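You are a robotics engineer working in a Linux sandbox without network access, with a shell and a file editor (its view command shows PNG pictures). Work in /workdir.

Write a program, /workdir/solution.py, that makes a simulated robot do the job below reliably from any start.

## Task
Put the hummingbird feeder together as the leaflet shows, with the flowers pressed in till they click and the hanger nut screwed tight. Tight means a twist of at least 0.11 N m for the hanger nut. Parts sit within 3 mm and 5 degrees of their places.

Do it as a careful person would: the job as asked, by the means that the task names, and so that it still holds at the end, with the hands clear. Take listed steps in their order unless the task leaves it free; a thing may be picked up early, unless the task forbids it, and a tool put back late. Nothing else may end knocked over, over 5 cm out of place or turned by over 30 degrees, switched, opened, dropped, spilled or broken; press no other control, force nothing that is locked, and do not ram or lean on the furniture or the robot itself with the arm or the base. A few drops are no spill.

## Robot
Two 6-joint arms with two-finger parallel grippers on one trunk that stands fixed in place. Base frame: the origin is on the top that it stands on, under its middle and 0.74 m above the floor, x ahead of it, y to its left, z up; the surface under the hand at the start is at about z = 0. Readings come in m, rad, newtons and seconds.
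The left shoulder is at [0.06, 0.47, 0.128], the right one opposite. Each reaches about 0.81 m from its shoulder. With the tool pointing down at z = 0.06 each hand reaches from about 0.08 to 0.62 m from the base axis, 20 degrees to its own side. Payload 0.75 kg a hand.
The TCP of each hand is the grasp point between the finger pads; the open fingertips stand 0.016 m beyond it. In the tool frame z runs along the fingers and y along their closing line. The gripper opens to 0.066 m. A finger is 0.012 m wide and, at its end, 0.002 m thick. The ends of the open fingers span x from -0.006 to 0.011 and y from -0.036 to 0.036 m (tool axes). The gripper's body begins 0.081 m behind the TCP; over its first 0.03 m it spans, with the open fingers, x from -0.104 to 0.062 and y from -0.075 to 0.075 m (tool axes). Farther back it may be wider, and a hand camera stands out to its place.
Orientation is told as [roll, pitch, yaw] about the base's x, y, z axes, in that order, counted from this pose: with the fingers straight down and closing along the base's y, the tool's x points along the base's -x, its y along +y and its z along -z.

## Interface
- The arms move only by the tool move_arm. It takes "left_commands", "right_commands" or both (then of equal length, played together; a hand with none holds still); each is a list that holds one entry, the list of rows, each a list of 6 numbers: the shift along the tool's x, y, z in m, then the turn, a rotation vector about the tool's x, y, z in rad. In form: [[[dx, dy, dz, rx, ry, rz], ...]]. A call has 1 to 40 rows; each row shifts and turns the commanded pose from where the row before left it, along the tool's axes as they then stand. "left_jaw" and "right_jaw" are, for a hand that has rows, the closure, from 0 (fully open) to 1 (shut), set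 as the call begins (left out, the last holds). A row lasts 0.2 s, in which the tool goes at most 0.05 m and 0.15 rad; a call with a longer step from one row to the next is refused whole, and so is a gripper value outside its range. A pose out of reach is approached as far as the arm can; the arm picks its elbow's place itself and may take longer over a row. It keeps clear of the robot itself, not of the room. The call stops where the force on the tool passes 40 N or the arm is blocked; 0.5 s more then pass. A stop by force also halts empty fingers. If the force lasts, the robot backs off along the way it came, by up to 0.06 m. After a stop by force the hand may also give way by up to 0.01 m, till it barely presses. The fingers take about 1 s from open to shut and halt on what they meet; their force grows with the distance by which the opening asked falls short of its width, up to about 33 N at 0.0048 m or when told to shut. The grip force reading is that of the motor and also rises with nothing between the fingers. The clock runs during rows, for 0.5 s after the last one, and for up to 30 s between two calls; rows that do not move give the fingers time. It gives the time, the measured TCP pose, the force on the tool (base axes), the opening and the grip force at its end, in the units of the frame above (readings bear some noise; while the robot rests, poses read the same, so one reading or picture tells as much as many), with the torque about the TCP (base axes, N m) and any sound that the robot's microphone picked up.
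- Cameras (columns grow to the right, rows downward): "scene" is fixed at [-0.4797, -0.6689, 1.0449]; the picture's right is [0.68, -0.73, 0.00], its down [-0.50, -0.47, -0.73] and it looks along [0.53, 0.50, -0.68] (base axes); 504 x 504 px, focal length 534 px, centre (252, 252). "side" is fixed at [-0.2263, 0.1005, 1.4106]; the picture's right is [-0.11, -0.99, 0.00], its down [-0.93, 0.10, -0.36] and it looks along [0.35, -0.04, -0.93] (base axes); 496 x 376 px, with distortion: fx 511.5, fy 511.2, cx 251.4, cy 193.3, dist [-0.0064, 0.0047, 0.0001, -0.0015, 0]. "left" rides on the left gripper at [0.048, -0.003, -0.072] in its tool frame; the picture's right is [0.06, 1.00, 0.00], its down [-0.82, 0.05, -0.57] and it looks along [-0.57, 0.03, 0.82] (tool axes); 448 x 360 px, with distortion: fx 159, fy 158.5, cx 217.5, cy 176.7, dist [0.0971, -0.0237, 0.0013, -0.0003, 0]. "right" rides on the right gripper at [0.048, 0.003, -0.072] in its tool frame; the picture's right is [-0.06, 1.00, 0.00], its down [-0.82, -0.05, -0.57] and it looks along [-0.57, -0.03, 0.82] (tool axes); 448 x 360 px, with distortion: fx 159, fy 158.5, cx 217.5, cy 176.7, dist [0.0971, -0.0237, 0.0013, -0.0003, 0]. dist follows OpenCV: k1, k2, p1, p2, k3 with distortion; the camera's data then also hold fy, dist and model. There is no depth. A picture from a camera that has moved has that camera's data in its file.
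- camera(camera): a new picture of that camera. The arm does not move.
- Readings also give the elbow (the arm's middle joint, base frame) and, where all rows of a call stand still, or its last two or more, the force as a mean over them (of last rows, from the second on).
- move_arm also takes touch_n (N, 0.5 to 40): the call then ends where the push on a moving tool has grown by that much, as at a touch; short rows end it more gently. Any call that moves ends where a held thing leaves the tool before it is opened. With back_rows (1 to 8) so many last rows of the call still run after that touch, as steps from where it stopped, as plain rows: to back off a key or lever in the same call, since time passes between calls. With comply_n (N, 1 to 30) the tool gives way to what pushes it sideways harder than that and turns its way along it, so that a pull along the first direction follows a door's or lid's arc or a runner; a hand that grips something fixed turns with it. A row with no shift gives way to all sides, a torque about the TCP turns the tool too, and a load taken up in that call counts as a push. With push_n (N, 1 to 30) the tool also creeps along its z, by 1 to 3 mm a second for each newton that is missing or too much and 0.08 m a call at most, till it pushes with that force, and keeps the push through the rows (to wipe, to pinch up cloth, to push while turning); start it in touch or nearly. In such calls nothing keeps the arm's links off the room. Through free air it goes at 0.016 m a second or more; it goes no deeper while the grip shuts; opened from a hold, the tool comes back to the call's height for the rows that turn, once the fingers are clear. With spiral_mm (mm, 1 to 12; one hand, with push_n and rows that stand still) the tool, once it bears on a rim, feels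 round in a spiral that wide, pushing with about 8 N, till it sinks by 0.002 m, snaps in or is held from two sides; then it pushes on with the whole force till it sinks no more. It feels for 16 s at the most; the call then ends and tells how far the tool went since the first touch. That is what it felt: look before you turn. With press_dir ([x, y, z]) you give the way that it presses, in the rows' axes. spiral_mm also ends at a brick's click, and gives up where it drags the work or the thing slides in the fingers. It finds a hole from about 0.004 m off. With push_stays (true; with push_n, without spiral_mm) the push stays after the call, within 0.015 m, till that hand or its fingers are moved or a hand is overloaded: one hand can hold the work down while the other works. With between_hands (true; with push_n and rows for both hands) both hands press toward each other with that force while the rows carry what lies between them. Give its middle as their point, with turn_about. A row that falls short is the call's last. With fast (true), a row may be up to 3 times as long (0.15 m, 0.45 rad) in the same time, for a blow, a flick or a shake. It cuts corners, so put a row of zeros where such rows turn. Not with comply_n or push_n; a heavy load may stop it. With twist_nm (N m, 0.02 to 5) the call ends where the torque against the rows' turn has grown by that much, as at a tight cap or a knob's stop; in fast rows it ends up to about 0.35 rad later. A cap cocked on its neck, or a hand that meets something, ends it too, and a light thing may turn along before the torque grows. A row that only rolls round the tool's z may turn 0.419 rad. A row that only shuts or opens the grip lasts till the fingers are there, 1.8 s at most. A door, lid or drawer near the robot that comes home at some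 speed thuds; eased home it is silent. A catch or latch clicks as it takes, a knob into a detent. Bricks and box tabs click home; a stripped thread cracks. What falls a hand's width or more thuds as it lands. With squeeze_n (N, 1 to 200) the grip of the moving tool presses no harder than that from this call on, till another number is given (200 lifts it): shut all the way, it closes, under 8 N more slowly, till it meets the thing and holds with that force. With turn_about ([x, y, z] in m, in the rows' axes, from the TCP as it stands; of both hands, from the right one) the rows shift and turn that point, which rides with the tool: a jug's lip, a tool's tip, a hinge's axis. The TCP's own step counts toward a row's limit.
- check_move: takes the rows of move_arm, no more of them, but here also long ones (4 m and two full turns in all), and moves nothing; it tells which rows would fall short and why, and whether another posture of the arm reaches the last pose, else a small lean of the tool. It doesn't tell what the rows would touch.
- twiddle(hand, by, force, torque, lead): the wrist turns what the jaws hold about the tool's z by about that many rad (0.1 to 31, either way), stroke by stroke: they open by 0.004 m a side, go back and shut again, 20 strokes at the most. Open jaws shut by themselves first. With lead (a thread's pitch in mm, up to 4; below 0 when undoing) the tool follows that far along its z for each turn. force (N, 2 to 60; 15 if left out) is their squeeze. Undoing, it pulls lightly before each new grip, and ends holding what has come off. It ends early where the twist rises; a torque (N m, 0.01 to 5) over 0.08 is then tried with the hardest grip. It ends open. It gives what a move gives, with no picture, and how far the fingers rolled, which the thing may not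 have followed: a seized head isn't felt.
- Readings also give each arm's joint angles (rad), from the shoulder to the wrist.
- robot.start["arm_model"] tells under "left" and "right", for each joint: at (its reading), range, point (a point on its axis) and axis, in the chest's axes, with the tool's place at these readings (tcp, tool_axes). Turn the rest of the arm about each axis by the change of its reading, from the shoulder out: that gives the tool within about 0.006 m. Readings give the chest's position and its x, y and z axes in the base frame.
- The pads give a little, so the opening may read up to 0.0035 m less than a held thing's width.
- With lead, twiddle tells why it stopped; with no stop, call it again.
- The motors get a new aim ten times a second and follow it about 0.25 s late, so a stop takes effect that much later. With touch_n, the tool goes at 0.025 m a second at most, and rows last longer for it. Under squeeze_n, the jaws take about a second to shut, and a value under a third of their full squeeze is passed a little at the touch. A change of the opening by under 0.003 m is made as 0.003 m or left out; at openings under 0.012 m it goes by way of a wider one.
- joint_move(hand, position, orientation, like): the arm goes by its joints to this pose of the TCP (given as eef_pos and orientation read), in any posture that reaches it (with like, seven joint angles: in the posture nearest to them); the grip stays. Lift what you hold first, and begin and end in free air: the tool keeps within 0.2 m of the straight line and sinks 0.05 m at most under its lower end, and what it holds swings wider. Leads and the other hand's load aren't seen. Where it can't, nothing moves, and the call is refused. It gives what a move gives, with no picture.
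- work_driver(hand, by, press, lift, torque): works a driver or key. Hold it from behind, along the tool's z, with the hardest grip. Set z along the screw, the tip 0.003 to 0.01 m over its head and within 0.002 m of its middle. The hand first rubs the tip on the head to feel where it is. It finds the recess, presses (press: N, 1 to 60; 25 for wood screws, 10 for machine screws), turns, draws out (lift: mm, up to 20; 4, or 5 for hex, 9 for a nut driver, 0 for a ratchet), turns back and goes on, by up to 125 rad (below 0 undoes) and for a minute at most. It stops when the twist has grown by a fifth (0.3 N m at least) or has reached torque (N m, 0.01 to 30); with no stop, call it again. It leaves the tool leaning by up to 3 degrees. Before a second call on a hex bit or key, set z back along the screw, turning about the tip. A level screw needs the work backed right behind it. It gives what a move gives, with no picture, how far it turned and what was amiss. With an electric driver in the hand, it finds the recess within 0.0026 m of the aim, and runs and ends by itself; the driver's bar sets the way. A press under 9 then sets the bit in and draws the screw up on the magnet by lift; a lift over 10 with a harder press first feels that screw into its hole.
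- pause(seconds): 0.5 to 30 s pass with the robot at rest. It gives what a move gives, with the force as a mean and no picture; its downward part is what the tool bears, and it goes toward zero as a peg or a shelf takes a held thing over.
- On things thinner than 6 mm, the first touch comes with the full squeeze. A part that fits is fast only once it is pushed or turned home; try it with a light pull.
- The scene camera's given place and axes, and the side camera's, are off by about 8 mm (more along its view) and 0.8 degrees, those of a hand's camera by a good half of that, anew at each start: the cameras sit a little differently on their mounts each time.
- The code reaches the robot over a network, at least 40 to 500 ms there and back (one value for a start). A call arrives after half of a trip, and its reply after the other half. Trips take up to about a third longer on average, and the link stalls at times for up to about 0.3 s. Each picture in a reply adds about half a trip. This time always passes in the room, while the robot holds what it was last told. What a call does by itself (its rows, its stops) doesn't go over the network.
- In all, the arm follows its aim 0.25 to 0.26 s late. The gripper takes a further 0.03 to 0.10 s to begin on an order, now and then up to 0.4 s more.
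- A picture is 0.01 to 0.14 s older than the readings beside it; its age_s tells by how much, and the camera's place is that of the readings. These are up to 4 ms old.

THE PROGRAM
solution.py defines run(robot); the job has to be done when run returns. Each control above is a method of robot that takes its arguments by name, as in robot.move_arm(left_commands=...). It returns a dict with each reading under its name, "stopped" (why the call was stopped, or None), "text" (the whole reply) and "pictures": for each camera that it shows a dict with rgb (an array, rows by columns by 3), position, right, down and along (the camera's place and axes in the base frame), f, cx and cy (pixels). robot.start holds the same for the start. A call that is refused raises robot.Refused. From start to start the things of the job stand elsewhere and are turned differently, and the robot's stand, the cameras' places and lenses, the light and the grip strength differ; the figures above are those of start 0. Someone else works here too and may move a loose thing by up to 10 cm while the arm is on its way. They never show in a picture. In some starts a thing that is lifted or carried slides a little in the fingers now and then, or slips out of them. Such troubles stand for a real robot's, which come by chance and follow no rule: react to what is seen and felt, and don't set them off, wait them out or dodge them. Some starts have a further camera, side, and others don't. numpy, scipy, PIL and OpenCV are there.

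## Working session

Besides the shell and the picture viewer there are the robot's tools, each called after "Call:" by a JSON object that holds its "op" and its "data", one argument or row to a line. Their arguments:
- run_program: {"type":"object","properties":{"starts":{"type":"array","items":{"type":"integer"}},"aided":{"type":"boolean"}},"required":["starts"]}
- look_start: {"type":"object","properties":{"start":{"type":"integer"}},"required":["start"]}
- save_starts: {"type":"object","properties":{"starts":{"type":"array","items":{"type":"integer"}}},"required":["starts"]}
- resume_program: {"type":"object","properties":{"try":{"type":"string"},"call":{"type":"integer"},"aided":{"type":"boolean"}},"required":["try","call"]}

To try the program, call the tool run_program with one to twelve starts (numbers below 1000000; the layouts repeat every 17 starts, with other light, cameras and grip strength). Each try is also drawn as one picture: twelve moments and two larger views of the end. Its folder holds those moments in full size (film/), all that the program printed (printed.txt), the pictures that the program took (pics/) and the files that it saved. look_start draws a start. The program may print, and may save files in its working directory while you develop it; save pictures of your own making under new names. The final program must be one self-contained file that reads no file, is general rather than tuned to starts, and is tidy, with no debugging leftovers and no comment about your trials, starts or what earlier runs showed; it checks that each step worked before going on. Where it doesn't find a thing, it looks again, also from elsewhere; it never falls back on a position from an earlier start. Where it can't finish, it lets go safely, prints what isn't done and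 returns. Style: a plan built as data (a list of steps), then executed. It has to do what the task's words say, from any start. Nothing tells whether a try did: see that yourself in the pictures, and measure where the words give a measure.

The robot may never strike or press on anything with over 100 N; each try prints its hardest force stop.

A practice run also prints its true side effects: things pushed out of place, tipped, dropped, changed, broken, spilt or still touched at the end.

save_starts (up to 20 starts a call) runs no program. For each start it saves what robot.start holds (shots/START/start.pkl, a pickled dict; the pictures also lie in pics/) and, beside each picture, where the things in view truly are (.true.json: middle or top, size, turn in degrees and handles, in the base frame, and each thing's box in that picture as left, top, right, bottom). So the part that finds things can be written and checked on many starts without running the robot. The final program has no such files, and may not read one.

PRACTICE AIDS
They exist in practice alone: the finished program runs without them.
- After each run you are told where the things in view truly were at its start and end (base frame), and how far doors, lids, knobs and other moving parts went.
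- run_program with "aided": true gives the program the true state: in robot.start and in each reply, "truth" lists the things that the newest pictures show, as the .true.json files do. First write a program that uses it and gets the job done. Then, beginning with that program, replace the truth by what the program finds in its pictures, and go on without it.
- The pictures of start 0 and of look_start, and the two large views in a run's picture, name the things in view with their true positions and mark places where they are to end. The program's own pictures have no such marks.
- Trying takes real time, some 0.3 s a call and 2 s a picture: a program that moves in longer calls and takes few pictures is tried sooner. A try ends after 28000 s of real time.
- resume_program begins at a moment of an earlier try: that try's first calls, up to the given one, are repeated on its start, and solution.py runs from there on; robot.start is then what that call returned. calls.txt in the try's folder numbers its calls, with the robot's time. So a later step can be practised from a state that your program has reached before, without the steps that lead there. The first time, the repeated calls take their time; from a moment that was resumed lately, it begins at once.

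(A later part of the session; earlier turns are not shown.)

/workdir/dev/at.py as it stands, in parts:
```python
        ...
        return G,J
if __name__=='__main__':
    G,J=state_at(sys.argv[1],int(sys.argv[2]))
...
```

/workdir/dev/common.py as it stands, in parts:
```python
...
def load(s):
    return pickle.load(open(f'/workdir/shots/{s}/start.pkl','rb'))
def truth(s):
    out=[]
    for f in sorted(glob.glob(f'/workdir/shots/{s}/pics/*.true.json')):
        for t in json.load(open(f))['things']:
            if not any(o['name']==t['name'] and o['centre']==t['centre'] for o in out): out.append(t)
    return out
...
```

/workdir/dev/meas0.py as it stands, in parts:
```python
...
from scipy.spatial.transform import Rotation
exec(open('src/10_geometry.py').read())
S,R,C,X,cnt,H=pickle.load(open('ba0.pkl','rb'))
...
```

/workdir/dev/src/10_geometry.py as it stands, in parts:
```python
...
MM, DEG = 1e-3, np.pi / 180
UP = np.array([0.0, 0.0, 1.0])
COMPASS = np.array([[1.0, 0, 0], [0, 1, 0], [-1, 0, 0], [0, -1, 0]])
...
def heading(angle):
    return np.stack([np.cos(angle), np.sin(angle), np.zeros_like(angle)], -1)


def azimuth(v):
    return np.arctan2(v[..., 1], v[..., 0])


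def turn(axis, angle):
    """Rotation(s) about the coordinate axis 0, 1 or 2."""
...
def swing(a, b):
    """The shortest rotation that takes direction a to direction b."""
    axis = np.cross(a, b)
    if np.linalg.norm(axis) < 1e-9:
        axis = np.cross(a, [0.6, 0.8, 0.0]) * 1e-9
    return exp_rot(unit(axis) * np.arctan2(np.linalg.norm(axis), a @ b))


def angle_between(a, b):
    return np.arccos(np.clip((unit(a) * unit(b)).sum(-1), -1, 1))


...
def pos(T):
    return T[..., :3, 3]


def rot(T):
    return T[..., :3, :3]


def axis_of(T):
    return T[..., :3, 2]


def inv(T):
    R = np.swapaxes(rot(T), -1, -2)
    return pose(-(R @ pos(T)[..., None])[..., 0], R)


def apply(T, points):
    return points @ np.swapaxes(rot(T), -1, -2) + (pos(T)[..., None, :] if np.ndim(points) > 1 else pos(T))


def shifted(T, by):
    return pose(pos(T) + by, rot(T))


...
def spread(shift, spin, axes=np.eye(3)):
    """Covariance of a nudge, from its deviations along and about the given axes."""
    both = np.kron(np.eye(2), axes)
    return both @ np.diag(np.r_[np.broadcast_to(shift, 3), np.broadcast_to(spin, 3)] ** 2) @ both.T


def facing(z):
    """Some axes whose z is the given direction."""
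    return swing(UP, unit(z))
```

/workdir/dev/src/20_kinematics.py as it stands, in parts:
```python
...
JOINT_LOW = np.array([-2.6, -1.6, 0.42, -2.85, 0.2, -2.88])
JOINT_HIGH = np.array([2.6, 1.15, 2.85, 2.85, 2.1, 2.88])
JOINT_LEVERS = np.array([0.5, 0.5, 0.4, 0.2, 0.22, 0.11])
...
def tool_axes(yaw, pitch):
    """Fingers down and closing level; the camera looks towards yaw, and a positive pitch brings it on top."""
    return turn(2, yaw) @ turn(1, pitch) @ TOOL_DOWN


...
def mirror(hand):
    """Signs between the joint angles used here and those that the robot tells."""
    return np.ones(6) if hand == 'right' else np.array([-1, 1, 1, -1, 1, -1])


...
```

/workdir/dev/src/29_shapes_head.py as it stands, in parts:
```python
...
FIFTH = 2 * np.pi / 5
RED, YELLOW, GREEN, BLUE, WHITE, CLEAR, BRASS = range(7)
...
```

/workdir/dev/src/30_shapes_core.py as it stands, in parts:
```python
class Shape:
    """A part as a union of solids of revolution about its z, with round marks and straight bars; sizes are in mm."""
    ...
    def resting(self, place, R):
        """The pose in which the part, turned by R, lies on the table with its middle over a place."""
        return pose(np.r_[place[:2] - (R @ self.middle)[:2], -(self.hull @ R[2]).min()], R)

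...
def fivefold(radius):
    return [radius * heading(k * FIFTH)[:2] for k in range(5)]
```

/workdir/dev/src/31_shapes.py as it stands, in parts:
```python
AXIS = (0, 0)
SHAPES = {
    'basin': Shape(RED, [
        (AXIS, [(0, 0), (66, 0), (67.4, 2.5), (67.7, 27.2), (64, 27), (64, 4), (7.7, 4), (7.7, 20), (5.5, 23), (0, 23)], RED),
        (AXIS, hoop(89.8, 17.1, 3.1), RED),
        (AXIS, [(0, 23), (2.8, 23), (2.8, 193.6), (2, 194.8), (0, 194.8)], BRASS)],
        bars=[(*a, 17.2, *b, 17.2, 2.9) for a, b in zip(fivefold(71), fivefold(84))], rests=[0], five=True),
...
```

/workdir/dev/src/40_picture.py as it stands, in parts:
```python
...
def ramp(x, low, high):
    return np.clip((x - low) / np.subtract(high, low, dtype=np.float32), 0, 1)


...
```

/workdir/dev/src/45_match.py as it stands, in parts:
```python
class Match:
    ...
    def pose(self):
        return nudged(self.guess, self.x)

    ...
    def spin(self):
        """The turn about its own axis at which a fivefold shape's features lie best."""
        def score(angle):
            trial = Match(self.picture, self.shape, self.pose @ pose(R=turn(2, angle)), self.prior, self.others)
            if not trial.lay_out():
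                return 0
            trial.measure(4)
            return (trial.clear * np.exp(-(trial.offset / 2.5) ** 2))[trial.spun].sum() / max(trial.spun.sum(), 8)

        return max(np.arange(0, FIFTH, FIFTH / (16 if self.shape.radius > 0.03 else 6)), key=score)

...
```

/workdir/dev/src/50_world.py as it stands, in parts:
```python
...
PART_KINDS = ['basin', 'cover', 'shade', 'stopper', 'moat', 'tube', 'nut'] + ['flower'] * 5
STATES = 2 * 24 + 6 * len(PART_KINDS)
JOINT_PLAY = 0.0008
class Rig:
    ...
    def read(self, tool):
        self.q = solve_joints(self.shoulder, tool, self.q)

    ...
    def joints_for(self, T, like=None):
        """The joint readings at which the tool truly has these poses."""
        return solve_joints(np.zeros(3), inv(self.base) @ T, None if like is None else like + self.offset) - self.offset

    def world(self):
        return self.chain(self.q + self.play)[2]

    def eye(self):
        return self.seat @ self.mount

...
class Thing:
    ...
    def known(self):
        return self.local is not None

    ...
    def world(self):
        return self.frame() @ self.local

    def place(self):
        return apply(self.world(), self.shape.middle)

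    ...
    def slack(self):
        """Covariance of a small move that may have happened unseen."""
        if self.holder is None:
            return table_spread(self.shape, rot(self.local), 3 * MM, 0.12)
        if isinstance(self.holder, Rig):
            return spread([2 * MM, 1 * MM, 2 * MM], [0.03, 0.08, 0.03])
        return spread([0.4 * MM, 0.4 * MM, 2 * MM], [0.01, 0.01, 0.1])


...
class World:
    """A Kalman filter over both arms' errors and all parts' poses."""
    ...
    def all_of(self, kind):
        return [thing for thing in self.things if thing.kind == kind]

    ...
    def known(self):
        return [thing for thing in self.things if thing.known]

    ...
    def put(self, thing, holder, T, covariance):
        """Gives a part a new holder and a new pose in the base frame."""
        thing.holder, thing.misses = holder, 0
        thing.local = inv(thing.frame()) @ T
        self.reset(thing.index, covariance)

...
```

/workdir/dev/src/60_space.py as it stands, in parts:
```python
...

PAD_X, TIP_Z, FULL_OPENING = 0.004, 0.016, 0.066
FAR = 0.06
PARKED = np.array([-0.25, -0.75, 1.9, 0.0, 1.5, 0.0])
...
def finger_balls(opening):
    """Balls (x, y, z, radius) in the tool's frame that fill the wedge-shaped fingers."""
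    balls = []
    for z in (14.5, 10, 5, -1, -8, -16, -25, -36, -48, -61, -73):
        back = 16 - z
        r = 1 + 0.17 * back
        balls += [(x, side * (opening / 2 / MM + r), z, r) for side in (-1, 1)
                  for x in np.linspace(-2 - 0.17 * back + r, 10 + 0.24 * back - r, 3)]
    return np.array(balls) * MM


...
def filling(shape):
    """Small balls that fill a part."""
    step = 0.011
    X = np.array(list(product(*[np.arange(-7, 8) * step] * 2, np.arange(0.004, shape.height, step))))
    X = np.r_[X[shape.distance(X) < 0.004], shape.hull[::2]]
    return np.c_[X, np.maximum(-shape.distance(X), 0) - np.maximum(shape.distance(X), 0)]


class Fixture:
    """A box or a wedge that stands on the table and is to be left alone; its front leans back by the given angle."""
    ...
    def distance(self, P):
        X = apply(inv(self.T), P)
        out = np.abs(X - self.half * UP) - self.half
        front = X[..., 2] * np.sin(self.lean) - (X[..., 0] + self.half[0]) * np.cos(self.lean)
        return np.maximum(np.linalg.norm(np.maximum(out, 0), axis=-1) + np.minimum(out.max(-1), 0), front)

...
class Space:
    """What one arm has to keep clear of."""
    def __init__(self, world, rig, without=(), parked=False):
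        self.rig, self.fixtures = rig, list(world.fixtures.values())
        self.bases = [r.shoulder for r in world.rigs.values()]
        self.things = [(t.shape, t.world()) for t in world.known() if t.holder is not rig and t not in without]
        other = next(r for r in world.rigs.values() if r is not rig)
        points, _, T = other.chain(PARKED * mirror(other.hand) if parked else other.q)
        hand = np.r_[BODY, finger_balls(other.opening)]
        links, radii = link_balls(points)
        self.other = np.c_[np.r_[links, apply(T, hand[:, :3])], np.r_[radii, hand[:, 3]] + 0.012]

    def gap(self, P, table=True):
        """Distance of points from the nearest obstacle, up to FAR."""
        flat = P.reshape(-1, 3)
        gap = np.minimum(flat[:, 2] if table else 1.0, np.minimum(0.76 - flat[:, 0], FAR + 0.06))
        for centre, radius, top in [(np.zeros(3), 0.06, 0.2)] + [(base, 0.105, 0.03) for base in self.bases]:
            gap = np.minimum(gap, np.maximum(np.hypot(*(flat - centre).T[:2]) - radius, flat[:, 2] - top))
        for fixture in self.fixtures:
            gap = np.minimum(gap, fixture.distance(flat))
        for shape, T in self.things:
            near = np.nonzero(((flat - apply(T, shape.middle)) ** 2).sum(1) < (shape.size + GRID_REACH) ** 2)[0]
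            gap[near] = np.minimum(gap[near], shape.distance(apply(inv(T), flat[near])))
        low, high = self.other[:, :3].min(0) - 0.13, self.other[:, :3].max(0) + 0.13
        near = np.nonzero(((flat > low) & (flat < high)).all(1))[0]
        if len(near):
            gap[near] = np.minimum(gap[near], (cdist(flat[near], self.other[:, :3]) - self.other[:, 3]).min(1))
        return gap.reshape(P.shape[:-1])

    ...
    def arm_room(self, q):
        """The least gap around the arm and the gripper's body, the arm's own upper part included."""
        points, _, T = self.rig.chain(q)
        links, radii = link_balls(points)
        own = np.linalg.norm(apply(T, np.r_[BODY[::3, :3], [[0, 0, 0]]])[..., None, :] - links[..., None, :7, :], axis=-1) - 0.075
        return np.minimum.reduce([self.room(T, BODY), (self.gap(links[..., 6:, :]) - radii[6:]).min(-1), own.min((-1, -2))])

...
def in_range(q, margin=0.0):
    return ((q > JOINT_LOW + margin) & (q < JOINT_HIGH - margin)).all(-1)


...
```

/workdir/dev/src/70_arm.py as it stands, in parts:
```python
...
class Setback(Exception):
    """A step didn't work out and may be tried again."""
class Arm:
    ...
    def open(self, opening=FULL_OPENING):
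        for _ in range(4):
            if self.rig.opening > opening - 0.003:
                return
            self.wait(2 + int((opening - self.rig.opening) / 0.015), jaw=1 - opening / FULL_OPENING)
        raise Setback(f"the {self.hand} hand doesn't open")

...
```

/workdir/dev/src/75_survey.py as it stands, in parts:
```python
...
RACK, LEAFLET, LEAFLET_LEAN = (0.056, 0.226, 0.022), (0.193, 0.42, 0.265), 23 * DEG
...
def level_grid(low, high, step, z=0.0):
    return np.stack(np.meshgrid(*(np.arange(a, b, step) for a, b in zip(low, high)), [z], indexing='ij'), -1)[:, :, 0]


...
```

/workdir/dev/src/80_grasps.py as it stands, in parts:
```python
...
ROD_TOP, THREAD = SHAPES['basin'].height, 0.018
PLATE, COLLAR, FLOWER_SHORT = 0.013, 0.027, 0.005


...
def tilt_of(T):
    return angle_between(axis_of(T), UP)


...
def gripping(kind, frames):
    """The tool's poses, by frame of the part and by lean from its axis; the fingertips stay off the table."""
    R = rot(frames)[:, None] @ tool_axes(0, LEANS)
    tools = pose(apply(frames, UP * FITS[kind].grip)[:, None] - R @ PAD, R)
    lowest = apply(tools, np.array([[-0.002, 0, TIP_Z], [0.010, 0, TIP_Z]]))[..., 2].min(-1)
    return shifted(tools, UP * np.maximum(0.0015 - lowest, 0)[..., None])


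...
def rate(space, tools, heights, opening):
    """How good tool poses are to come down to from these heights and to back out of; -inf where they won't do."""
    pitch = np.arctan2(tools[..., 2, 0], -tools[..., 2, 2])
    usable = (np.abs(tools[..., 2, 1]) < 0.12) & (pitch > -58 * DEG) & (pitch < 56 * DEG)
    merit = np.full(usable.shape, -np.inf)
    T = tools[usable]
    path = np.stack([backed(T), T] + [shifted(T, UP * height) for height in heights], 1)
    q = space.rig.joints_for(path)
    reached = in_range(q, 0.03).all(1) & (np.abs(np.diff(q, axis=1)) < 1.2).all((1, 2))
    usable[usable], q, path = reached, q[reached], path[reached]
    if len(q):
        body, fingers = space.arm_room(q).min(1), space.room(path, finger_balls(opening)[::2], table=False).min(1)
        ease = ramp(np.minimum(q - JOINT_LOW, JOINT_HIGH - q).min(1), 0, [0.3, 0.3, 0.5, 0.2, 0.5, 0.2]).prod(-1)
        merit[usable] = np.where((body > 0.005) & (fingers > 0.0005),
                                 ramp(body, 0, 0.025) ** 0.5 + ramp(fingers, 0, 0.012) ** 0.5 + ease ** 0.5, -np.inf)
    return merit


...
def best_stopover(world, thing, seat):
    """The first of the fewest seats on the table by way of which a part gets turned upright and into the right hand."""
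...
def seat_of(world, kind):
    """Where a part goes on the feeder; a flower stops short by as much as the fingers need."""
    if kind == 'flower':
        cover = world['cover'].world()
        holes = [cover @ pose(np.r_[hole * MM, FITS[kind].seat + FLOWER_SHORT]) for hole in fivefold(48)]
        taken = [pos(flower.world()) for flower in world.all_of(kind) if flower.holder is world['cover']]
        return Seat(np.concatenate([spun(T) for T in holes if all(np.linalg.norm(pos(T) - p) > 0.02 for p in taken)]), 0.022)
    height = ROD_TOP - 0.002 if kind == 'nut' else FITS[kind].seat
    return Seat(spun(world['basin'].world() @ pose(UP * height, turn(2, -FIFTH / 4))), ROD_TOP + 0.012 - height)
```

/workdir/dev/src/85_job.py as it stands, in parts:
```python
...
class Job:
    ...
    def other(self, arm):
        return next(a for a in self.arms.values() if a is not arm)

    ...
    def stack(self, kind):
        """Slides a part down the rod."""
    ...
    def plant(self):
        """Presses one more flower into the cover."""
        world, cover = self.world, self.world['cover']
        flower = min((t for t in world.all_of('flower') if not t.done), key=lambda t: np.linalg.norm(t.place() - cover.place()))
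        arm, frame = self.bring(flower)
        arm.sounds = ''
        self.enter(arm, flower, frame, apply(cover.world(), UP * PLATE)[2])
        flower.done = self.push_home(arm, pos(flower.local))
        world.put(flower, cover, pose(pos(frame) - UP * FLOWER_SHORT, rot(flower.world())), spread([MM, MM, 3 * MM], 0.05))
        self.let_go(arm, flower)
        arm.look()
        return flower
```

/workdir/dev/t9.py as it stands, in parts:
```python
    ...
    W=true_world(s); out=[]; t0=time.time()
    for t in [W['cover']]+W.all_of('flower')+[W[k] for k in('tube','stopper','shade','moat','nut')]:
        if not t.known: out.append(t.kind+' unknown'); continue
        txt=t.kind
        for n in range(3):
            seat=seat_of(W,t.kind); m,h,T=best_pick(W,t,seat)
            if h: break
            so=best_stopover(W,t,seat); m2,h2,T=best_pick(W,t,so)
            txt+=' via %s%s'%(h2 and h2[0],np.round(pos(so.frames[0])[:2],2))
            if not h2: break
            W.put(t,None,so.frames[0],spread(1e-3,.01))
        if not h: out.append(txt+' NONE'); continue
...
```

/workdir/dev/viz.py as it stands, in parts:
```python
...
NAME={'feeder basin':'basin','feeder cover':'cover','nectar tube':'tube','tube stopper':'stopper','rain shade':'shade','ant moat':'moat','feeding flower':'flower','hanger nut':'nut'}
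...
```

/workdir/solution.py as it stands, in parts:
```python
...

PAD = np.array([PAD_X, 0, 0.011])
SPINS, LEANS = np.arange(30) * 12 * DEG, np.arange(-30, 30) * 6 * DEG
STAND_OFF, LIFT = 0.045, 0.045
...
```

View /tmp/a.png

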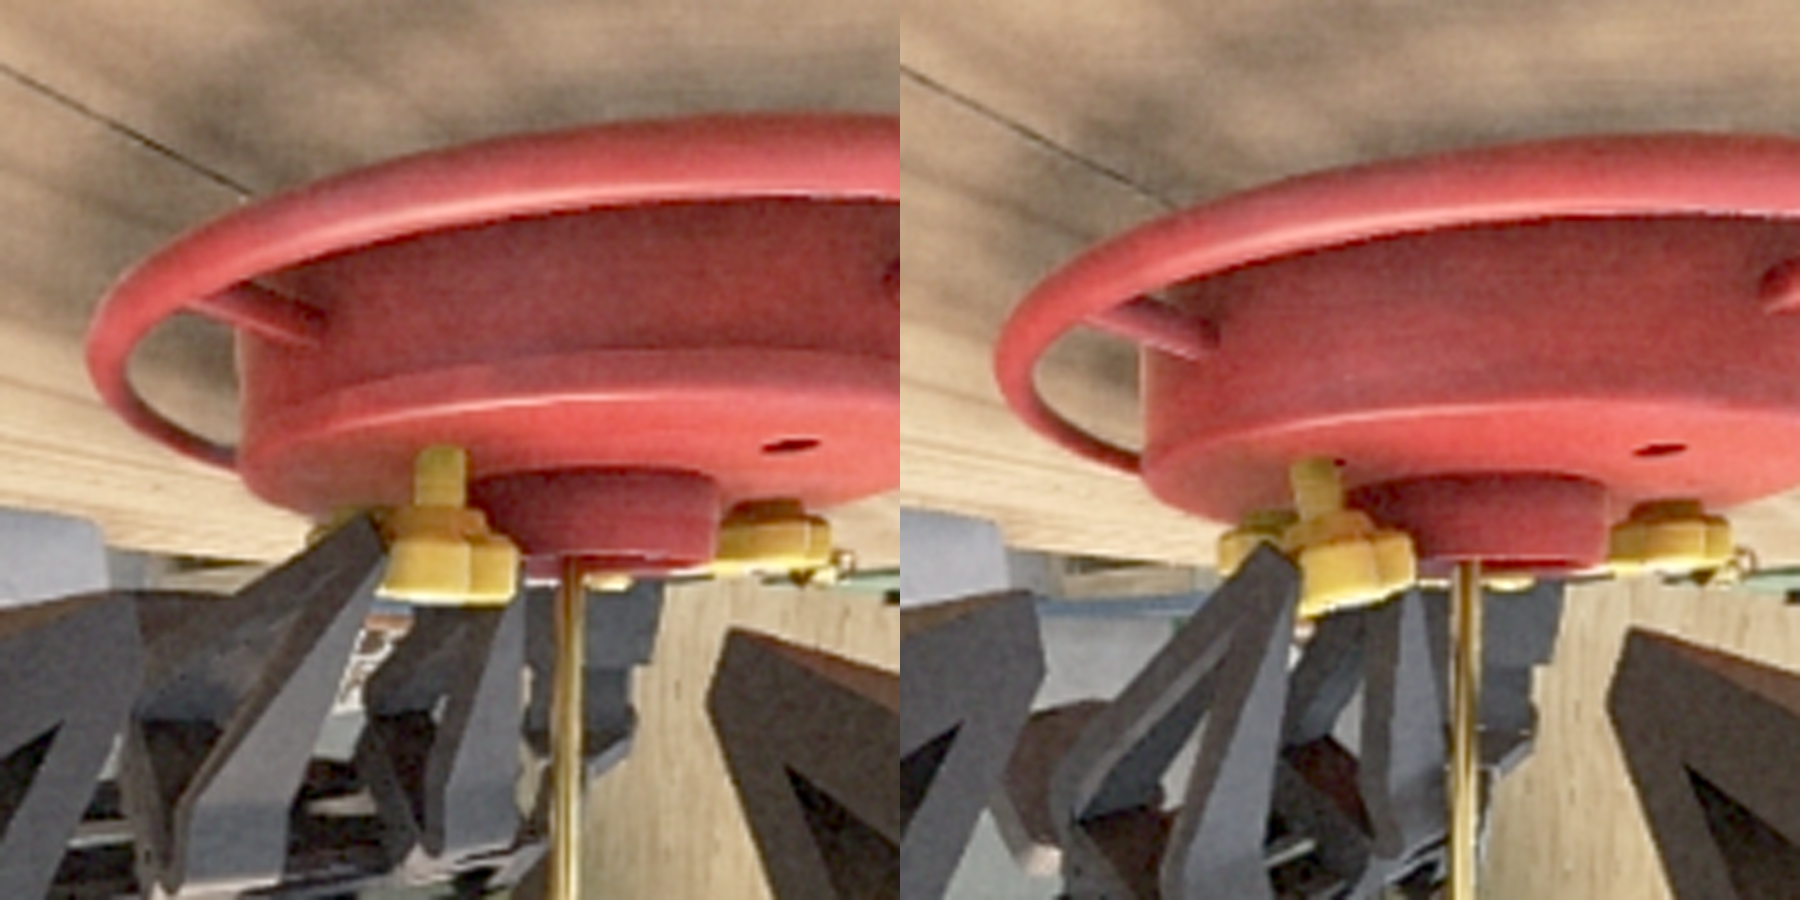

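```bash
cd /workdir/dev; python3 - <<'E'
s=open('src/31_shapes.py').read()
s=s.rstrip('\n')+"\nPLATE = 0.013\nCOLLAR = Shape(RED, [(AXIS, [(26.2, 0), (28.6, 0), (28.6, 27), (26.2, 27)], RED)])\n"
open('src/31_shapes.py','w').write(s)
s=open('src/60_space.py').read()
s=s.replace("np.linspace(-2 - 0.17 * back + r, 10 + 0.24 * back - r, 3)","np.linspace(-4 - 0.2 * back + r, 10.5 + 0.26 * back - r, 3)")
s=s.replace('''        """Distance of points from the nearest obstacle, up to FAR."""''','''        """Distance of points from the nearest obstacle, up to FAR; the table and the cover's plate may be left out."""''')
s=s.replace("""            gap[near] = np.minimum(gap[near], shape.distance(apply(inv(T), flat[near])))
""","""            X = apply(inv(T), flat[near])
            over_plate = (X[:, 2] > PLATE - 0.002) & (shape is SHAPES['cover'] and T[2, 2] > 0 and not table)
            gap[near] = np.minimum(gap[near], np.where(over_plate, COLLAR.distance(X), shape.distance(X)))
""")
open('src/60_space.py','w').write(s)
s=open('src/80_grasps.py').read()
s=s.replace("PLATE, COLLAR, FLOWER_SHORT = 0.013, 0.027, 0.005\n","")
s=s.replace("FITS[kind].seat + FLOWER_SHORT","FITS[kind].seat").replace("for p in taken)]), 0.022)","for p in taken)]), 0.027)").replace("; a flower stops short by as much as the fingers need","")
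s=s.replace("finger_balls(opening)[::2]","finger_balls(opening)").replace("(fingers > 0.0005)","(fingers > 0.003)")
s=s.replace("""the fingertips stay off the table.""","""the fingertips stay off what it lies on.""")
s=s.replace("""    return shifted(tools, UP * np.maximum(0.0015 - lowest, 0)[..., None])""","""    floor = apply(frames, SHAPES[kind].hull)[..., 2].min(-1)
    return shifted(tools, UP * np.maximum(floor[:, None] + 0.0015 - lowest, 0)[..., None])""")
open('src/80_grasps.py','w').write(s)
s=open('src/85_job.py').read()
s=s.replace("pose(pos(frame) - UP * FLOWER_SHORT, rot(flower.world()))","pose(pos(frame), rot(flower.world()))")
open('src/85_job.py','w').write(s)
s=open('t9.py').read()
s=s.replace("            so=best_stopover(W,t,seat); m2","            try: so=best_stopover(W,t,seat)\n            except Setback: break\n            m2").replace("for n in range(3)","for n in range(4)").replace("'tube','stopper','shade','moat','nut'","'tube','stopper','shade','moat'")
s=s.replace("txt+=' via %s%s'%(h2 and h2[0],np.round(pos(so.frames[0])[:2],2))","txt+=' VIA %s'%(h2 and h2[0])").replace("txt=t.kind","txt=t.kind[:2]")
s=s.replace("W.put(t,None,so.frames[0],spread(1e-3,.01))","F=so.frames[0]; F=F if tilt_of(F)<.1 else t.shape.resting(pos(F),turn(2,azimuth(axis_of(F)))@turn(1,60*DEG)); W.put(t,None,F,spread(1e-3,.01))")
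open('t9.py','w').write(s)
E
(python3 t9.py 0 9 > o1.txt &  python3 t9.py 9 17 > o2.txt; wait); cat o1.txt o2.txt
```

```text
0 [0.36 0.02] 7s co l 5.5 p42; fl r 5.6 p-42; fl r 5.5 p30; fl r 5.0 p42; fl l 5.0 p-42; fl r 4.6 p42; tu l 5.6 p-42; st l 5.4 p36; sh r 5.5 p-36; mo r 5.6 p30
1 [ 0.36 -0.14] 25s co r 5.1 p48; fl r 5.6 p-42; fl r 5.6 p-42; fl r 5.4 p24; fl r 5.4 p24; fl VIA r l 5.5 p-12; tu r 5.5 p-48; st l 5.2 p-48; sh r 5.6 p-12; mo r 5.7 p-6
2 [0.29 0.02] 19s co l 5.5 p42; fl r 5.6 p24; fl r 5.6 p24; fl r 5.4 p18; fl r 4.2 p24; fl VIA r l 5.5 p-42; tu l 5.6 p-42; st l 5.4 p-30; sh r 5.6 p-24; mo r 5.5 p36
3 [ 0.39 -0.06] 19s co l 5.3 p48; fl r 5.6 p24; fl r 5.6 p-42; fl r 5.4 p24; fl l 3.7 p30; fl NONE; tu l 5.6 p-54; st l 5.4 p-42; sh r 5.6 p-18; mo r 5.5 p36
4 [0.27 0.03] 14s co l 5.5 p42; fl r 5.4 p24; fl r 5.4 p24; fl r 5.0 p24; fl r 3.9 p18; fl l 5.1 p-42; tu l 5.5 p-42; st l 5.5 p-30; sh r 5.6 p-24; mo r 5.7 p-18
5 [0.33 0.03] 23s co l 5.4 p42; fl r 5.5 p36; fl l 5.5 p-42; fl r 5.5 p24; fl r 5.1 p42; fl VIA r l 5.3 p24; tu l 5.4 p42; st l 5.5 p-30; sh r 5.5 p-36; mo r 5.7 p24
6 [ 0.25 -0.03] 19s co l 5.4 p42; fl r 5.4 p18; fl r 5.5 p24; fl r 5.4 p24; fl r 5.2 p24; fl r 4.2 p12; tu l 5.6 p-48; st l 5.3 p42; sh r 5.6 p-12; mo r 5.7 p-12
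7 [0.37 0.02] 23s co l 5.4 p42; fl VIA r r 5.5 p12; fl r 5.3 p24; fl r 4.9 p42; fl l 5.5 p-42; fl r 4.4 p42; tu l 5.6 p-42; st l 5.5 p-30; sh r 5.5 p-30; mo r 5.6 p30
8 [0.36 0.06] 21s co l 5.5 p42; fl l 5.5 p-42; fl l 5.5 p24; fl r 5.6 p-42; fl r 5.5 p24; fl VIA r l 5.3 p24; tu l 5.5 p-42; st l 5.4 p-30; sh r 5.5 p-36; mo r 5.6 p36
9 [0.38 0.13] 9s co l 5.5 p42; fl l 5.5 p-42; fl r 5.6 p-42; fl r 5.5 p-42; fl l 3.2 p42; fl l 4.9 p12; tu l 5.6 p-42; st l 5.5 p-30; sh r 5.2 p-48; mo r 5.4 p-48
10 [0.35 0.04] 11s co l 5.5 p42; fl l 5.6 p-42; fl r 5.6 p42; fl r 5.5 p24; fl r 5.2 p42; fl l 4.1 p-54; tu l 5.6 p-42; st l 5.5 p-30; sh r 5.5 p-36; mo r 5.6 p36
11 [0.38 0.02] 20s co l 5.4 p48; fl l 5.6 p-42; fl r 5.6 p-42; fl r 5.5 p24; fl r 5.1 p42; fl NONE; tu l 5.6 p-42; st l 5.5 p-30; sh r 5.5 p-36; mo r 5.6 p30
12 [0.4  0.06] 28s co l 5.4 p42; fl l 5.6 p-42; fl r 5.5 p-42; fl r 5.6 p30; fl VIA r l 5.2 p24; fl NONE; tu l 5.6 p-42; st l 5.5 p-30; sh r 5.5 p-42; mo r 5.6 p-42
13 [ 0.34 -0.05] 23s co l 5.4 p42; fl r 5.6 p36; fl r 5.5 p-36; fl r 5.4 p24; fl r 4.2 p24; fl VIA r l 5.0 p30; tu l 5.6 p-42; st l 5.5 p-30; sh r 5.6 p-12; mo r 5.6 p36
14 [0.36 0.06] 41s co l 5.5 p42; fl r 5.5 p-42; fl r 5.5 p-42; fl VIA r l 5.5 p-42; fl VIA r l 5.2 p24; fl NONE; tu l 5.6 p-42; st l 5.4 p-48; sh r 5.5 p-36; mo r 5.6 p36
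15 [0.34 0.13] 25s co l 5.5 p42; fl l 5.6 p-42; fl r 5.6 p-42; fl r 5.5 p-48; fl l 4.0 p-48; fl VIA r l 5.1 p-36; tu l 5.6 p-42; st l 5.4 p-42; sh r 5.3 p48; mo r 5.6 p-48
16 [0.41 0.12] 19s co l 5.5 p42; fl l 5.6 p-42; fl l 5.5 p24; fl r 5.6 p-42; fl VIA r l 5.3 p24; fl NONE; tu l 5.6 p-42; st l 5.5 p-30; sh r 5.1 p-48; mo r 4.5 p-48
```

```bash
cd /workdir/dev; cat > src/80_grasps.py <<'E'
# ---------------------------------------------------------------- choosing grasps

PAD = np.array([PAD_X, 0, 0.011])
SPINS, LEANS = np.arange(30) * 12 * DEG, np.arange(-30, 30) * 6 * DEG
STAND_OFF, LIFT = 0.045, 0.045
ROD_TOP, THREAD = SHAPES['basin'].height, 0.018
EASY = 2.45


@dataclass
class Fit:
    """How a part is gripped, and how it goes on the feeder; lengths in m along its axis, leans in degrees from it."""
    grip: float
    width: float
    seat: float = 0.0
    mouth: float = 0.0
    leans: tuple = (-56, 48)


FITS = {
    'basin': Fit(0.188, 0.005),
    'cover': Fit(0.023, 0.056, seat=0.0199, mouth=0.0073, leans=(-50, 50)),
    'flower': Fit(0.0215, 0.0255, seat=0.0009, leans=(-120, 120)),
    'tube': Fit(0.062, 0.05, seat=0.0329),
    'stopper': Fit(0.012, 0.054, seat=0.1106),
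    'shade': Fit(0.033, 0.0273, seat=0.1126, mouth=0.015, leans=(-50, 50)),
    'moat': Fit(0.012, 0.0435, seat=0.1537),
    'nut': Fit(0.009, 0.0277, seat=0.1758, leans=(-1, 1)),
}


def tilt_of(T):
    return angle_between(axis_of(T), UP)


def squared(thing):
    """A loose part's pose, as upright or upside down as it is meant, or else with its y level."""
    T, tilt = thing.world(), tilt_of(thing.world())
    if np.sin(tilt) > 0.4:
        return pose(pos(T), turn(2, azimuth(axis_of(T))) @ turn(1, tilt))
    return pose(pos(T), swing(axis_of(T), UP * np.sign(np.cos(tilt))) @ rot(T))


def gripping(kind, frames):
    """The tool's poses, by frame of the part and by lean from its axis; the fingertips stay off what it lies on."""
    R = rot(frames)[:, None] @ tool_axes(0, LEANS)
    tools = pose(apply(frames, UP * FITS[kind].grip)[:, None] - R @ PAD, R)
    lowest = apply(tools, np.array([[-0.002, 0, TIP_Z], [0.010, 0, TIP_Z]]))[..., 2].min(-1)
    floor = apply(frames, SHAPES[kind].hull)[..., 2].min(-1)
    return shifted(tools, UP * np.maximum(floor[:, None] + 0.0015 - lowest, 0)[..., None])


def spun(T):
    return T @ pose(R=turn(2, SPINS))


def backed(T, by=STAND_OFF):
    return T @ pose(-UP * by)


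def opening_for(kind, play=0.022):
    return min(FITS[kind].width + play, FULL_OPENING)


def rate(space, tools, heights, opening, usable=True):
    """How good tool poses are to come down to from these heights and to back out of: up to 3, or -inf if they won't do."""
    pitch = np.arctan2(tools[..., 2, 0], -tools[..., 2, 2])
    usable = usable & (np.abs(tools[..., 2, 1]) < 0.15) & (pitch > -58 * DEG) & (pitch < 56 * DEG)
    merit = np.full(usable.shape, -np.inf)
    T = tools[usable]
    path = np.stack([backed(T), T] + [shifted(T, UP * height) for height in heights], 1)
    q = space.rig.joints_for(path)
    reached = in_range(q, 0.03).all(1) & (np.abs(np.diff(q, axis=1)) < 1.2).all((1, 2))
    usable[usable], q, path = reached, q[reached], path[reached]
    if len(q):
        body, fingers = space.arm_room(q).min(1), space.room(path, finger_balls(opening), table=False).min(1)
        ease = ramp(np.minimum(q - JOINT_LOW, JOINT_HIGH - q).min(1), 0, [0.3, 0.3, 0.4, 0.2, 0.5, 0.2]).prod(-1)
        merit[usable] = np.where((body > 0.005) & (fingers > 0.003),
                                 ramp(body, 0, 0.02) ** 0.5 + ramp(fingers, 0, 0.012) ** 0.5 + ease ** 0.5, -np.inf)
    return merit


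@dataclass
class Seat:
    """Poses in which a part may be let go, and how far above them it starts to come down."""
    frames: np.ndarray
    rise: float
    final: bool = True

    def rate(self, space, kind, tools, usable=True):
        heights = np.linspace(0, self.rise, 2 + int(self.rise / 0.035))[1:]
        return rate(space, tools, heights, opening_for(kind, 0.012), usable)

    def merits(self, world, rig, thing):
        """The merits of putting a part here, by the spin and the lean of its grasp; the cover keeps its turn to the basin."""
        low, high = np.array(FITS[thing.kind].leans) * DEG
        merit = self.rate(Space(world, rig, [thing], parked=True), thing.kind, gripping(thing.kind, self.frames),
                          (LEANS > low) & (LEANS < high) | (not self.final))
        period = len(SPINS) // 5 if thing.kind == 'cover' and self.final else 1
        return np.tile(merit.reshape(-1, period, len(LEANS)).max(0), (len(SPINS) // period, 1))


@dataclass
class Shift:
    """A move of the whole feeder, hung from its rod: a shift over the table and a turn."""
    by: np.ndarray
    spin: float
    rise = 0.02

    def motions(self, centre, shares):
        return pose(centre + shares * self.by, turn(2, shares[:, 0] * self.spin)) @ pose(-centre)

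    def merits(self, world, rig, basin):
        motions = self.motions(basin.place(), np.linspace(0, 1, 7)[:, None])
        tools = motions[:, None, None] @ gripping('basin', spun(squared(basin)))
        smooth = (np.abs(np.diff(rig.joints_for(tools), axis=0)) < 0.9).all((0, -1))
        space = Space(world, rig, basin.with_riders(world), parked=True)
        room = space.room(motions @ basin.world(), filling(basin.shape), table=False)
        free = room.min() > min(room[0] - 0.002, 0.015)
        return rate(space, tools, [self.rise], opening_for('basin'), smooth & free).min(0)


def pick_merits(world, rig, thing, frame):
    """The tool's poses for taking a part that lies in this frame, by spin and lean, and their merits."""
    tools = gripping(thing.kind, spun(frame))
    return tools, rate(Space(world, rig, [thing], parked=True), tools, [LIFT], opening_for(thing.kind))


def best_pick(world, thing, seat):
    """The merit, the hand and the tool's pose that take a part to a seat in one go, if any; near at hand is better."""
    best = (-np.inf, None, None)
    for hand, rig in world.rigs.items():
        tools, picks = pick_merits(world, rig, thing, squared(thing))
        if np.isfinite(picks).any():
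            way = np.linalg.norm((rig.joints_for(backed(tools)) - rig.q) * JOINT_LEVERS, axis=-1)
            merit = picks + seat.merits(world, rig, thing) - 0.5 * np.sqrt(way)
            if merit.max() > best[0]:
                best = merit.max(), hand, tools[np.unravel_index(merit.argmax(), merit.shape)]
    return best


def free_spots(world, thing, count=10):
    """Roomy places on the table, well apart from each other."""
    P = level_grid([0.1, -0.42], [0.52, 0.43], 0.02, 0.012).reshape(-1, 3)
    space = Space(world, world.rigs['left'], [thing], parked=True)
    room = np.minimum.reduce([space.gap(P + thing.shape.radius * side, table=False) for side in COMPASS])
    spots = []
    for k in np.argsort(-np.minimum(room, 0.05) + 0.05 * np.linalg.norm(P - [0.25, 0, 0], axis=1)):
        if room[k] > 0.018 and all(np.linalg.norm(P[k] - spot) > 0.07 for spot in spots):
            spots.append(P[k])
    return spots[:count]


def best_stopover(world, thing, seat):
    """The first of the fewest seats on the table by way of which a part gets turned upright and into the right hand."""
    shape, rigs = thing.shape, world.rigs.values()
    ways = [(np.eye(3), np.eye(3))]
    if tilt_of(thing.world()) > 25 * DEG:
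        rest = turn(1, 60 * DEG if shape.five else np.pi / 2)
        ways += [(turn(2, spin) @ turn(1, 84 * DEG if shape.five else np.pi / 2), turn(2, spin) @ rest) for spin in SPINS[::5]]
    stops = [(Seat(spun(shape.resting(spot, put)), LIFT, final=False), shape.resting(spot, rest))
             for spot in free_spots(world, thing) for put, rest in ways]
    picks = np.array([[pick_merits(world, rig, thing, frame)[1].max(0) for rig in rigs] for frame in [squared(thing)] + [s[1] for s in stops]])
    puts = np.array([[end.merits(world, rig, thing).max(0) for rig in rigs] for end in [seat] + [s[0] for s in stops]])
    hop = (picks[:, None] + puts).max((2, 3)) - 8
    onward = hop[1:, 0]
    for _ in range(2):
        onward = np.maximum(onward, (hop[1:, 1:] + onward).max(1, initial=-np.inf))
    total = hop[0, 1:] + onward
    if not np.isfinite(total).any():
        raise Setback(f'no grasp takes the {thing.kind} to its place')
    return stops[total.argmax()][0]


def seat_of(world, kind):
    """Where a part goes on the feeder."""
    if kind == 'flower':
        cover = world['cover'].world()
        holes = [cover @ pose(np.r_[hole * MM, FITS[kind].seat]) for hole in fivefold(48)]
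        taken = [pos(flower.world()) for flower in world.all_of(kind) if flower.holder is world['cover']]
        return Seat(np.concatenate([spun(T) for T in holes if all(np.linalg.norm(pos(T) - p) > 0.02 for p in taken)]), 0.027)
    height = ROD_TOP - 0.002 if kind == 'nut' else FITS[kind].seat
    return Seat(spun(world['basin'].world() @ pose(UP * height, turn(2, -FIFTH / 4))), ROD_TOP + 0.012 - height)


def best_shift(world, thing):
    """A move of the feeder that makes a part's seat easy to reach, if it isn't so already."""
    basin, at = world['basin'], world['basin'].local
    handicap = {rig: 0 if thing.kind == 'nut' or np.isfinite(pick_merits(world, rig, thing, squared(thing))[1]).any() else 0.7
                for rig in world.rigs.values()}

    def ease(shift):
        basin.local = shift.motions(pos(at), np.ones((1, 1)))[0] @ at
        merit = max(seat_of(world, thing.kind).merits(world, rig, thing).max() - less for rig, less in handicap.items())
        basin.local = at
        return merit

    now = ease(Shift(np.zeros(3), 0))
    if now > EASY or (np.isfinite(now) and thing.kind not in ('flower', 'nut')):
        return None
    shifts = [Shift(np.zeros(3), spin * DEG) for spin in (72, -72, 105, -105, 40, -40) if thing.kind == 'flower']
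    shifts += [Shift(far * heading(way), 0) for far in (0.025, 0.045, 0.07, 0.1, 0.14) for way in np.arange(2, 11) * 30 * DEG]
    best = max(now + 0.2, 0), None
    for shift in shifts:
        merit = ease(shift)
        if merit > best[0] and best_pick(world, basin, shift)[0] > 3.3:
            best = merit, shift
            if merit > EASY:
                break
    return best[1]
E
python3 - <<'E'
s=open('src/50_world.py').read()
s=s.replace("""    def place(self):""","""    def rides(self, other):
        return self.holder is other or isinstance(self.holder, Thing) and self.holder.rides(other)

    def with_riders(self, world):
        return [thing for thing in world.known() if thing is self or thing.rides(self)]

    def place(self):""")
s=s.replace("""            return spread([2 * MM, 1 * MM, 2 * MM], [0.03, 0.08, 0.03])
""","""            return pivoted(spread([2 * MM, 1 * MM, 2 * MM], [0.03, 0.08, 0.03]), pos(self.local) - PAD)
""")
s=s.replace("STATES = 2","PAD = np.array([0.004, 0, 0.011])\nSTATES = 2")
open('src/50_world.py','w').write(s)
s=open('src/10_geometry.py').read()
s=s.replace("def facing(z):",'''def pivoted(covariance, lever):
    """Covariance of a nudge whose turns are about a point that lies back from the origin by a lever."""
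    A = np.eye(6)
    A[:3, 3:] = np.cross(np.eye(3), lever).T
    return A @ covariance @ A.T


def facing(z):''')
open('src/10_geometry.py','w').write(s)
s=open('src/45_match.py').read()
s=s.replace("np.arange(0, FIFTH, FIFTH / (16","np.arange(-FIFTH / 2, FIFTH / 2, FIFTH / (16")
open('src/45_match.py','w').write(s)
s=open('src/60_space.py').read()
s=s.replace("PAD_X, TIP_Z, FULL_OPENING = 0.004, 0.016, 0.066","TIP_Z, FULL_OPENING = 0.016, 0.066").replace("if t.holder is not rig and t not in without","if not t.rides(rig) and t not in without")
open('src/60_space.py','w').write(s)
s=open('src/80_grasps.py').read()
s=s.replace("PAD = np.array([PAD_X, 0, 0.011])\n","")
open('src/80_grasps.py','w').write(s)
E
cat > t9.py <<'E'
from common import *
import time,sys
exec(open('lib.py').read()); exec(open('viz.py').read())
def true_world(s):
    W=World(load(s)); free=list(W.things)
    for h,r in W.rigs.items(): r.q=PARKED*mirror(h)
    for o in truth(s):
        k=NAME.get(o['name']); c=np.array(o['centre'])
        if k:
            t=next(t for t in free if t.kind==k); free.remove(t)
            R=turn(2,o['yaw']*DEG)@turn(1,o['tilt']*DEG)
            W.put(t,None,t.shape.resting(c,R),spread(1e-3,.01))
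        elif 'leaf' in o['name']: W.fixtures['leaflet']=Fixture(pose(c*[1,1,0],turn(2,(o['yaw']+90)*DEG)),*LEAFLET,LEAFLET_LEAN)
        elif 'rack' in o['name']: W.fixtures['rack']=Fixture(pose(c*[1,1,0],turn(2,(o['yaw']+90)*DEG)),*RACK)
    return W
if __name__=='__main__':
  for s in range(int(sys.argv[1]),int(sys.argv[2])):
    W=true_world(s); out=[]; t0=time.time(); b=W['basin']; p0=b.place()
    for t in [W['cover']]+sorted([f for f in W.all_of('flower') if f.known],key=lambda f:np.linalg.norm(f.place()-p0))+[W[k] for k in('tube','stopper','shade','moat','nut')]:
        if not t.known: out.append(t.kind+' unknown'); continue
        txt=t.kind[:2]
        for n in range(2):
            sh=best_shift(W,t)
            if not sh: break
            m,h,T=best_pick(W,b,sh); txt+=' MOVE(%.0fcm %.0f %s%.1f)'%(np.linalg.norm(sh.by)*100,sh.spin/DEG,h[0],m); b.local=sh.motions(pos(b.local),np.ones((1,1)))[0]@b.local
        for n in range(4):
            seat=seat_of(W,t.kind); m,h,T=best_pick(W,t,seat)
            if h: break
            try: so=best_stopover(W,t,seat)
            except Setback: break
            m2,h2,T=best_pick(W,t,so)
            txt+=' VIA %s'%(h2 and h2[0])
            if not h2: break
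            F=so.frames[0]; F=F if tilt_of(F)<.1 else t.shape.resting(pos(F),turn(2,azimuth(axis_of(F)))@turn(1,(60 if t.shape.five else 90)*DEG)); W.put(t,None,F,spread(1e-3,.01))
        if not h: out.append(txt+' NONE'); continue
        txt+=' %s%.1f'%(h[0],m)
        M=seat.rate(Space(W,W.rigs[h],[t],parked=True),t.kind,gripping(t.kind,seat.frames)); F=seat.frames[np.argmax(M.max(1))]
        W.put(t,W['cover'] if t.kind=='flower' else W['basin'],F,spread(1e-3,.01)); out.append(txt)
    print(s,np.round(p0[:2],2),'%.0fs'%(time.time()-t0),'; '.join(out),flush=True)
E
(python3 t9.py 0 9 > o1.txt &  python3 t9.py 9 17 > o2.txt; wait); cat o1.txt o2.txt
```

```text
0 [0.36 0.02] 40s co l5.5; fl r5.5; fl r5.5; fl r5.4; fl MOVE(0cm 72 l5.6) r5.6; fl MOVE(0cm 72 l5.6) r5.6; tu l5.7; st l5.5; sh r5.5; mo r5.6; nu MOVE(7cm 0 l5.4) VIA r l5.1
1 [ 0.36 -0.14] 46s co r5.2; fl r5.6; fl VIA r l5.5; fl l5.4; fl r5.5; fl r5.5; tu r5.5; st l5.4; sh r5.6; mo r5.7; nu VIA r r5.3
2 [0.29 0.02] 38s co l5.6; fl r5.6; fl r5.5; fl r5.6; fl MOVE(0cm 72 l5.6) r5.6; fl MOVE(0cm 72 l5.6) r5.7; tu l5.6; st l5.5; sh r5.6; mo r5.5; nu MOVE(2cm 0 l5.4) VIA r l5.0
3 [ 0.39 -0.06] 32s co l5.4; fl r5.5; fl r5.6; fl r5.5; fl r5.4; fl MOVE(0cm 72 r5.6) r5.5; tu l5.6; st l5.4; sh r5.6; mo r5.6; nu MOVE(4cm 0 r5.4) VIA r r5.1
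4 [0.27 0.03] 39s co l5.6; fl r5.5; fl r5.0; fl r5.4; fl MOVE(0cm 72 l5.6) r5.4; fl MOVE(0cm 72 l5.6) r5.4; tu l5.7; st l5.5; sh r5.6; mo r5.7; nu VIA r l4.9
5 [0.33 0.03] 37s co l5.5; fl r5.5; fl r5.5; fl r5.4; fl l4.0; fl MOVE(0cm 72 l5.6) r5.6; tu l5.6; st l5.5; sh r5.6; mo r5.7; nu MOVE(4cm 0 l5.4) VIA r l5.1
6 [ 0.25 -0.03] 39s co l5.5; fl r5.5; fl r5.5; fl r5.3; fl r5.5; fl MOVE(0cm 72 l5.5) r5.4; tu l5.6; st l5.4; sh r5.6; mo r5.7; nu VIA r r5.2
7 [0.37 0.02] 43s co l5.5; fl r5.5; fl r5.2; fl r5.5; fl VIA r l5.3; fl MOVE(0cm -72 l5.6) r5.5; tu l5.6; st l5.5; sh r5.5; mo r5.7; nu MOVE(7cm 0 l5.4) VIA r l5.0
8 [0.36 0.06] 24s co l5.6; fl l5.6; fl l5.5; fl r5.4; fl r5.2; fl MOVE(0cm 72 l5.6) r5.6; tu l5.6; st l5.4; sh r5.5; mo r5.6; nu MOVE(2cm 0 l5.4) VIA r VIA l l5.1
9 [0.38 0.13] 36s co l5.6; fl l5.6; fl l5.4; fl l5.5; fl r5.5; fl MOVE(0cm 72 l5.6) l3.7; tu l5.6; st l5.5; sh r5.2; mo r5.5; nu VIA r l5.3
10 [0.35 0.04] 41s co l5.6; fl r5.5; fl r5.5; fl l5.5; fl r5.5; fl MOVE(0cm -72 l5.6) r5.5; tu l5.6; st l5.5; sh r5.5; mo r5.6; nu MOVE(4cm 0 l5.4) VIA r l5.1
11 [0.38 0.02] 44s co l5.5; fl l5.6; fl r5.5; fl r5.4; fl MOVE(0cm 72 l5.6) r5.6; fl MOVE(0cm 72 l5.6) r5.6; tu l5.6; st l5.5; sh r5.5; mo r5.6; nu MOVE(7cm 0 l5.4) VIA r VIA r l5.1
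12 [0.4  0.06] 30s co l5.6; fl l5.6; fl l5.4; fl r5.4; fl r5.5; fl MOVE(0cm -72 l5.6) r5.5; tu l5.6; st l5.5; sh r5.5; mo r5.7; nu MOVE(4cm 0 l5.4) VIA r l5.0
13 [ 0.34 -0.05] 37s co l5.5; fl r5.5; fl r5.6; fl r5.3; fl r5.4; fl MOVE(0cm 72 r5.6) r5.5; tu l5.6; st l5.5; sh r5.6; mo r5.7; nu MOVE(2cm 0 r5.4) VIA r r5.1
14 [0.36 0.06] 35s co l5.6; fl r5.4; fl l5.4; fl r5.4; fl r5.4; fl MOVE(0cm -72 l5.6) r5.4; tu l5.6; st l5.4; sh r5.5; mo r5.6; nu MOVE(2cm 0 l5.4) VIA r l5.1
15 [0.34 0.13] 56s co l5.6; fl l5.6; fl l5.3; fl VIA r l5.4; fl l5.4; fl r5.3; tu l5.7; st l5.4; sh r5.4; mo r5.6; nu VIA r VIA r l5.3
16 [0.41 0.12] 36s co l5.6; fl l5.6; fl l5.5; fl r5.4; fl MOVE(0cm 72 l5.6) r5.6; fl MOVE(0cm 105 l5.6) r5.2; tu l5.6; st l5.5; sh r5.1; mo r4.7; nu MOVE(2cm 0 l5.5) VIA r l5.2
```

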